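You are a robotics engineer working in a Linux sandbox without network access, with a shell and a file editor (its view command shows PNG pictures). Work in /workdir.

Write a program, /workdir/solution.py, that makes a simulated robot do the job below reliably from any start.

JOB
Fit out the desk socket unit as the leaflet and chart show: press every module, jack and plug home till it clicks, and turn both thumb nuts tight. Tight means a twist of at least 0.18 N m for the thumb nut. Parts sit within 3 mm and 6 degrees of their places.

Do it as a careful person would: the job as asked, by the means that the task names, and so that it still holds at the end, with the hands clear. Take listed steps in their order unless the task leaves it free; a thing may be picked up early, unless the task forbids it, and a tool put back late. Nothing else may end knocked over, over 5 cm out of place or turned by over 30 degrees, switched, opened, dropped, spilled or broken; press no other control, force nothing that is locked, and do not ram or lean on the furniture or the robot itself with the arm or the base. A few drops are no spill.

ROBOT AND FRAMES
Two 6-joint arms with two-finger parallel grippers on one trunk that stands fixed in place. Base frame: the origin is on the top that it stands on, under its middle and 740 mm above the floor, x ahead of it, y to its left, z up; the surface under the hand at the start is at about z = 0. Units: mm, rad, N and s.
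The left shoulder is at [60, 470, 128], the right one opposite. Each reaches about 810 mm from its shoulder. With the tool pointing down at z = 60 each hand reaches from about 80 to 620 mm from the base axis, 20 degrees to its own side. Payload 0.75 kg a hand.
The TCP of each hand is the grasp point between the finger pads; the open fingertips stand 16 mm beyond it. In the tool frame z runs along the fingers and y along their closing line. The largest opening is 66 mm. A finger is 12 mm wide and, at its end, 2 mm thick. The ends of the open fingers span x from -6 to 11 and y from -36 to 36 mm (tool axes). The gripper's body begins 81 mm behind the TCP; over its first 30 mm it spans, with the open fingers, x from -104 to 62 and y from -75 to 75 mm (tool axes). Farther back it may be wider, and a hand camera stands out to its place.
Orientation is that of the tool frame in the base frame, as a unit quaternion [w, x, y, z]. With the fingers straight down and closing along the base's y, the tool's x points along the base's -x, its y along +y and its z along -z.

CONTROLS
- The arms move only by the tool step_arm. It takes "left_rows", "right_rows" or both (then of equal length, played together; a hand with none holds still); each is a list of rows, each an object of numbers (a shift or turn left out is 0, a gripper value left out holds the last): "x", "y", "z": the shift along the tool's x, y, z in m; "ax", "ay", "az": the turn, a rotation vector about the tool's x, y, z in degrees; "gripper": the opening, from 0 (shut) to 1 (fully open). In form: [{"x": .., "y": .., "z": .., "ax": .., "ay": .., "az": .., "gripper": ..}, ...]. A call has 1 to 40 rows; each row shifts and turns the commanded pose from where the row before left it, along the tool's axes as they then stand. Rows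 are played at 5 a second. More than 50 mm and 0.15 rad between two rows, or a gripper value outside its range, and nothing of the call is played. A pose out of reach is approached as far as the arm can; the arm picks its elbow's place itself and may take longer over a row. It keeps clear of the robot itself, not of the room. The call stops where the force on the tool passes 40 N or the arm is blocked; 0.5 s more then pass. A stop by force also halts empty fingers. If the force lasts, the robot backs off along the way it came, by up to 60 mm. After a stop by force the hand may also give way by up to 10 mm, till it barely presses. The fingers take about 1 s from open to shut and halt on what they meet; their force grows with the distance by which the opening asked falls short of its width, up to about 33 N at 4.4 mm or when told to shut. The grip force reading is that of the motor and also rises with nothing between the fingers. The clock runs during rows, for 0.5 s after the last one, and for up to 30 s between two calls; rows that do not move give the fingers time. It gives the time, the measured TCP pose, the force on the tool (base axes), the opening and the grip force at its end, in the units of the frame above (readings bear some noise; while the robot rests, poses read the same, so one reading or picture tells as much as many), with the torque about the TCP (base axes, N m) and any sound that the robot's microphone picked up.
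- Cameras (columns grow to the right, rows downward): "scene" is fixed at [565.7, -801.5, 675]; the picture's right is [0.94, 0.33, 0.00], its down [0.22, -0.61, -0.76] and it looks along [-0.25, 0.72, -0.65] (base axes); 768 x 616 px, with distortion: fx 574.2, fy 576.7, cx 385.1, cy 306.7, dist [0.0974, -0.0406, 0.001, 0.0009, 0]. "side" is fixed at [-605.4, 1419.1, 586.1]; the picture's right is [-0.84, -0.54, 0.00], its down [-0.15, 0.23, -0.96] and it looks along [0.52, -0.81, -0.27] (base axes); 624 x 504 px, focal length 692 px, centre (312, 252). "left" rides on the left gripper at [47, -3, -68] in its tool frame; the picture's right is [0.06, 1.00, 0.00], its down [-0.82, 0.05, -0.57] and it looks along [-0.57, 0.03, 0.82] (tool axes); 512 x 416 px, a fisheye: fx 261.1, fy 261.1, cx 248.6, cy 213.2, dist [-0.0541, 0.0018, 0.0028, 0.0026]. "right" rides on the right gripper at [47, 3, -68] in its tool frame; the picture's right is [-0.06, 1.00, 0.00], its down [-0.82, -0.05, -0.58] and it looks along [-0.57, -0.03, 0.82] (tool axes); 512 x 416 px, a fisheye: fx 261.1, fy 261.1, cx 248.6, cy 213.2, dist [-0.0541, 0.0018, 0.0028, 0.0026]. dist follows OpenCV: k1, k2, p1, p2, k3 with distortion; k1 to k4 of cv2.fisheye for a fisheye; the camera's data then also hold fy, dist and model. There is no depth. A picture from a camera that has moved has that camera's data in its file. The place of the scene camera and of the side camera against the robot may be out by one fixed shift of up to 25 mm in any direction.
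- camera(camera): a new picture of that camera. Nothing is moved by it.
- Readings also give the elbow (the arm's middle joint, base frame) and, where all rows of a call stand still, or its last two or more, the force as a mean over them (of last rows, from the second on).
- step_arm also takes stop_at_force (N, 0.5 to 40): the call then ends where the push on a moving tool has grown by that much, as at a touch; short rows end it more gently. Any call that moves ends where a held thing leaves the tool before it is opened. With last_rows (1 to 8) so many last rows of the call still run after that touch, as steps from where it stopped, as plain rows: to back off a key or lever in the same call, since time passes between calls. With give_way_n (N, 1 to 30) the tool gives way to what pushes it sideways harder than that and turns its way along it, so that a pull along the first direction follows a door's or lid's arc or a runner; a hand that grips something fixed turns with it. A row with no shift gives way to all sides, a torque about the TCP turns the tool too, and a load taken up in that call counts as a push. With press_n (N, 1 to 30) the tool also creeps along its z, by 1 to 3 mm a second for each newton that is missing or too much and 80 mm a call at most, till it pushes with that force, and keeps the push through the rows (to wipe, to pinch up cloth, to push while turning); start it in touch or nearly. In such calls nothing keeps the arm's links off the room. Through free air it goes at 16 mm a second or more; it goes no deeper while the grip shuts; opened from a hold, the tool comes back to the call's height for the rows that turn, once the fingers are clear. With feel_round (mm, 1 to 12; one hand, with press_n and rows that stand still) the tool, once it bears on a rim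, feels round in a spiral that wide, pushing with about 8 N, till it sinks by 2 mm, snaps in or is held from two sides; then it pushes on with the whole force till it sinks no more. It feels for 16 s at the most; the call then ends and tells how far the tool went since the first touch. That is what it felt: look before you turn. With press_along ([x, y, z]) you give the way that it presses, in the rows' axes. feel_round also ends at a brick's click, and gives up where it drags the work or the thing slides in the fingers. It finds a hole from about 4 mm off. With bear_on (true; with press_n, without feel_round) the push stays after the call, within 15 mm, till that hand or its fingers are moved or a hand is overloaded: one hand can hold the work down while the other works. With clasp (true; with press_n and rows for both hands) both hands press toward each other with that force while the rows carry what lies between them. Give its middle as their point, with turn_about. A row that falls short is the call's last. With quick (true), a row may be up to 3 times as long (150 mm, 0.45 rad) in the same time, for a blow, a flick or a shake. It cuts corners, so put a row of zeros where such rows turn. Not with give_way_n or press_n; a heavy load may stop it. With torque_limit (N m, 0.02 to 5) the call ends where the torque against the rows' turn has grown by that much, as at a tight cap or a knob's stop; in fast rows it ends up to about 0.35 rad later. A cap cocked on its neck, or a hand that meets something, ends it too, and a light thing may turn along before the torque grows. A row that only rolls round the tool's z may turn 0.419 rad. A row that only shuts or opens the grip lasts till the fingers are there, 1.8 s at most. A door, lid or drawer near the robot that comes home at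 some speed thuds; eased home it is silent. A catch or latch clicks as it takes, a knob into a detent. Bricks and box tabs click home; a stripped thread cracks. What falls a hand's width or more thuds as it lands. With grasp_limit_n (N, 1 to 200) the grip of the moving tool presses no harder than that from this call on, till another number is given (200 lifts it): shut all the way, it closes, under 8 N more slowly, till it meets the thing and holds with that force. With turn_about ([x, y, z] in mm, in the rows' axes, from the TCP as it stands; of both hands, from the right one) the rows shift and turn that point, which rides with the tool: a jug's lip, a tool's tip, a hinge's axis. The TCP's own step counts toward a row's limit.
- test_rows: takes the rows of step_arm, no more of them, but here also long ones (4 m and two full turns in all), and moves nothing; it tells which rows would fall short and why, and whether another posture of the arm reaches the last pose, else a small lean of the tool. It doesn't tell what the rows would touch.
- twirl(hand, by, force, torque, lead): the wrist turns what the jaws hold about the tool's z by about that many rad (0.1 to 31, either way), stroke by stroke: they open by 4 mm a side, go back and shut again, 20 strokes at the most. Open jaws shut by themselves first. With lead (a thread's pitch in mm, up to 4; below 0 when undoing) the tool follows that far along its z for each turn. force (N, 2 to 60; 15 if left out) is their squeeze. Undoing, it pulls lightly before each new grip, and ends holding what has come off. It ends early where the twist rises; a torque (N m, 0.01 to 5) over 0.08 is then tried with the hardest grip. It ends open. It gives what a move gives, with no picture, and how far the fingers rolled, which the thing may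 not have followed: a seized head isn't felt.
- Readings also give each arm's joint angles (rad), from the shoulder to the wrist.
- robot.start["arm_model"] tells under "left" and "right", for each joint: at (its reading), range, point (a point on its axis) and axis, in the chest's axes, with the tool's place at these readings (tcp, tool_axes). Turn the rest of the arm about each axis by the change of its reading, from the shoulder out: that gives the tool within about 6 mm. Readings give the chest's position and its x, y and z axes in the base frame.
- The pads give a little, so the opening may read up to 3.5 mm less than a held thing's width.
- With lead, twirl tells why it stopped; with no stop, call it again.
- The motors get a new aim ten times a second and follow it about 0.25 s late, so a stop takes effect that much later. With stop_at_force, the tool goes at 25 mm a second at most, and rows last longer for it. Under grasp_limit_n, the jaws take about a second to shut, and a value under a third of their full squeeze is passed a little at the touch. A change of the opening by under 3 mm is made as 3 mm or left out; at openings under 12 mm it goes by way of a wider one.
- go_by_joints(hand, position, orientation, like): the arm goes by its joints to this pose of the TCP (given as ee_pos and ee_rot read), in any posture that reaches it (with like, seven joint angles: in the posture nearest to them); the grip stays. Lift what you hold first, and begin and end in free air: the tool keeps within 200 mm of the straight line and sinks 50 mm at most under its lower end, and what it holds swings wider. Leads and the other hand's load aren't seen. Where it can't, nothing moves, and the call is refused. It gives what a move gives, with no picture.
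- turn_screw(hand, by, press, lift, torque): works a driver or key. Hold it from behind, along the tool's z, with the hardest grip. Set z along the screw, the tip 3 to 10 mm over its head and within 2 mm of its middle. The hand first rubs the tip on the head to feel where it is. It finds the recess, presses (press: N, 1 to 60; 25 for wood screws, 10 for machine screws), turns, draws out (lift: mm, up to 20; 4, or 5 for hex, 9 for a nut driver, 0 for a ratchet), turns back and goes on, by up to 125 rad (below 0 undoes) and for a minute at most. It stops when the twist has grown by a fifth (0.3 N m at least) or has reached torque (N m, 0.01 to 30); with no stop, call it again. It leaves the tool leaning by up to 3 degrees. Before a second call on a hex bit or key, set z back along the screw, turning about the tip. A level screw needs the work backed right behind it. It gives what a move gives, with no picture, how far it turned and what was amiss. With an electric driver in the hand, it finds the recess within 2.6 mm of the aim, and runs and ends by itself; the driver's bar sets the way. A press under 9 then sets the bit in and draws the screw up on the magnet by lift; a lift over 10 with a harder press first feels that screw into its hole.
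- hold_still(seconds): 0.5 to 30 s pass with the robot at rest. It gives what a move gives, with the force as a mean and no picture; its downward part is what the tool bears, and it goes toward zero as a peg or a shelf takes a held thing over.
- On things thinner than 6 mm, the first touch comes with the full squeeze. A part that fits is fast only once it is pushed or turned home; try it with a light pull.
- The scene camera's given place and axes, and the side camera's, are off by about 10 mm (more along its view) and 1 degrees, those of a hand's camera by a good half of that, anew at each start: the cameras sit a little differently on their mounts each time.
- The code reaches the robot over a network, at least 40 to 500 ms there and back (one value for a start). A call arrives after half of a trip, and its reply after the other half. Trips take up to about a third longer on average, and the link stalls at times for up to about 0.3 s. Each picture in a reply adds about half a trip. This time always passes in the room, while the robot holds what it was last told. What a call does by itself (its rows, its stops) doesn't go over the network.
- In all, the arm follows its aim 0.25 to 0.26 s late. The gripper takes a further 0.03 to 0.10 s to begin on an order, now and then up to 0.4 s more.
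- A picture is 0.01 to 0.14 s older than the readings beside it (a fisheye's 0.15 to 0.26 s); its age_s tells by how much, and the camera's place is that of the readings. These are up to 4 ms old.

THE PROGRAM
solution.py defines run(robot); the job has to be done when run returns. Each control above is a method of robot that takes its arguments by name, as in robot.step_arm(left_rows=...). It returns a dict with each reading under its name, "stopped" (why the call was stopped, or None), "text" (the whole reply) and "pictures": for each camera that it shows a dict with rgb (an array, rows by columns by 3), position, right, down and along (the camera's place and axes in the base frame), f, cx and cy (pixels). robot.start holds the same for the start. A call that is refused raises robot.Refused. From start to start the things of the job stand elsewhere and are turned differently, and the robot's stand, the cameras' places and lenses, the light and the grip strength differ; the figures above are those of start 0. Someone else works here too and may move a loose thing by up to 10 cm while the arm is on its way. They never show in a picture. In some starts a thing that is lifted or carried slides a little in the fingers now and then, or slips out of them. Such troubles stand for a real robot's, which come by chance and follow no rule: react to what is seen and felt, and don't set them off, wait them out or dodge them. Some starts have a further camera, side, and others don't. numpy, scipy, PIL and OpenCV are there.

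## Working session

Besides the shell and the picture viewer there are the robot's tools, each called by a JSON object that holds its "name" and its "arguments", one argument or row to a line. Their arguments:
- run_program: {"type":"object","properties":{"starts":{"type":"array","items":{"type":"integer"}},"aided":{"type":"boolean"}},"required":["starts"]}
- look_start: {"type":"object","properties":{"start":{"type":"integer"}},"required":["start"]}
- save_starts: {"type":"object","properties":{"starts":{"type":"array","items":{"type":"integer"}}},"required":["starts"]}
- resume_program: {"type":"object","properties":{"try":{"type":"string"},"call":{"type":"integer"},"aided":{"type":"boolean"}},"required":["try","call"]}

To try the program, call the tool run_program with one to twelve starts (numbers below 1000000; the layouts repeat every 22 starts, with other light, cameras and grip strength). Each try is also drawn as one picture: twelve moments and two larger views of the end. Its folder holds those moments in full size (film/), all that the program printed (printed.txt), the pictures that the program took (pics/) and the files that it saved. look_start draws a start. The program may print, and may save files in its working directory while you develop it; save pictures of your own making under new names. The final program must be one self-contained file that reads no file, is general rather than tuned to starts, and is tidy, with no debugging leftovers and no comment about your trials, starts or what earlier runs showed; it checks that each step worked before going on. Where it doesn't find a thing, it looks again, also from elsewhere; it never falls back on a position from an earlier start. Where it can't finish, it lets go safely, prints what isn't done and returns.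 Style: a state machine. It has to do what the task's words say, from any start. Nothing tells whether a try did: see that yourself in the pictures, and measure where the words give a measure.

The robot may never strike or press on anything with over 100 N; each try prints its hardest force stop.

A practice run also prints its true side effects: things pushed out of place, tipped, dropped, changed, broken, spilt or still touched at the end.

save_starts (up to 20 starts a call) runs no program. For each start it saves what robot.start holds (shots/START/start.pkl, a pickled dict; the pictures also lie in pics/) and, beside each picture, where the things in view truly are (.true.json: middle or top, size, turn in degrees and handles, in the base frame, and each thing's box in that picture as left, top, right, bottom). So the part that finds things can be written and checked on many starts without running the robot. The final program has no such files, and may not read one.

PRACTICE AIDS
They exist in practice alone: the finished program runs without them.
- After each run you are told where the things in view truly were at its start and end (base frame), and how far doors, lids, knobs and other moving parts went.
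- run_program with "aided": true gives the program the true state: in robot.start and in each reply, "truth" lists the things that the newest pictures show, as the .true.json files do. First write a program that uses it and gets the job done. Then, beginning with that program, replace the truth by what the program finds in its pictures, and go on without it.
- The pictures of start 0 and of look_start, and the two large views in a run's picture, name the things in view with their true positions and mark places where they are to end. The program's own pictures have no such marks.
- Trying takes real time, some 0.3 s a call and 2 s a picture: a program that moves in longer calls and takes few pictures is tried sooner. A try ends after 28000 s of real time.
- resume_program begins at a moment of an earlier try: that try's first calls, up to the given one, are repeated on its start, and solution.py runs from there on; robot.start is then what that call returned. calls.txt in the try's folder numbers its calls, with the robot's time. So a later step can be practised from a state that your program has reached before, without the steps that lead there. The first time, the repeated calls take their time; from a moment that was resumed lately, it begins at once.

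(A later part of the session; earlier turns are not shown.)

View /workdir/v/b1.png

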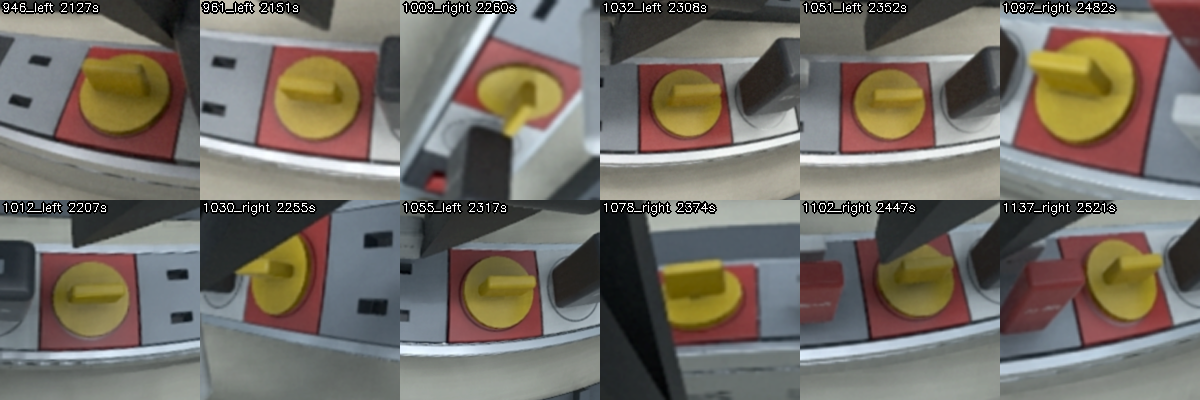

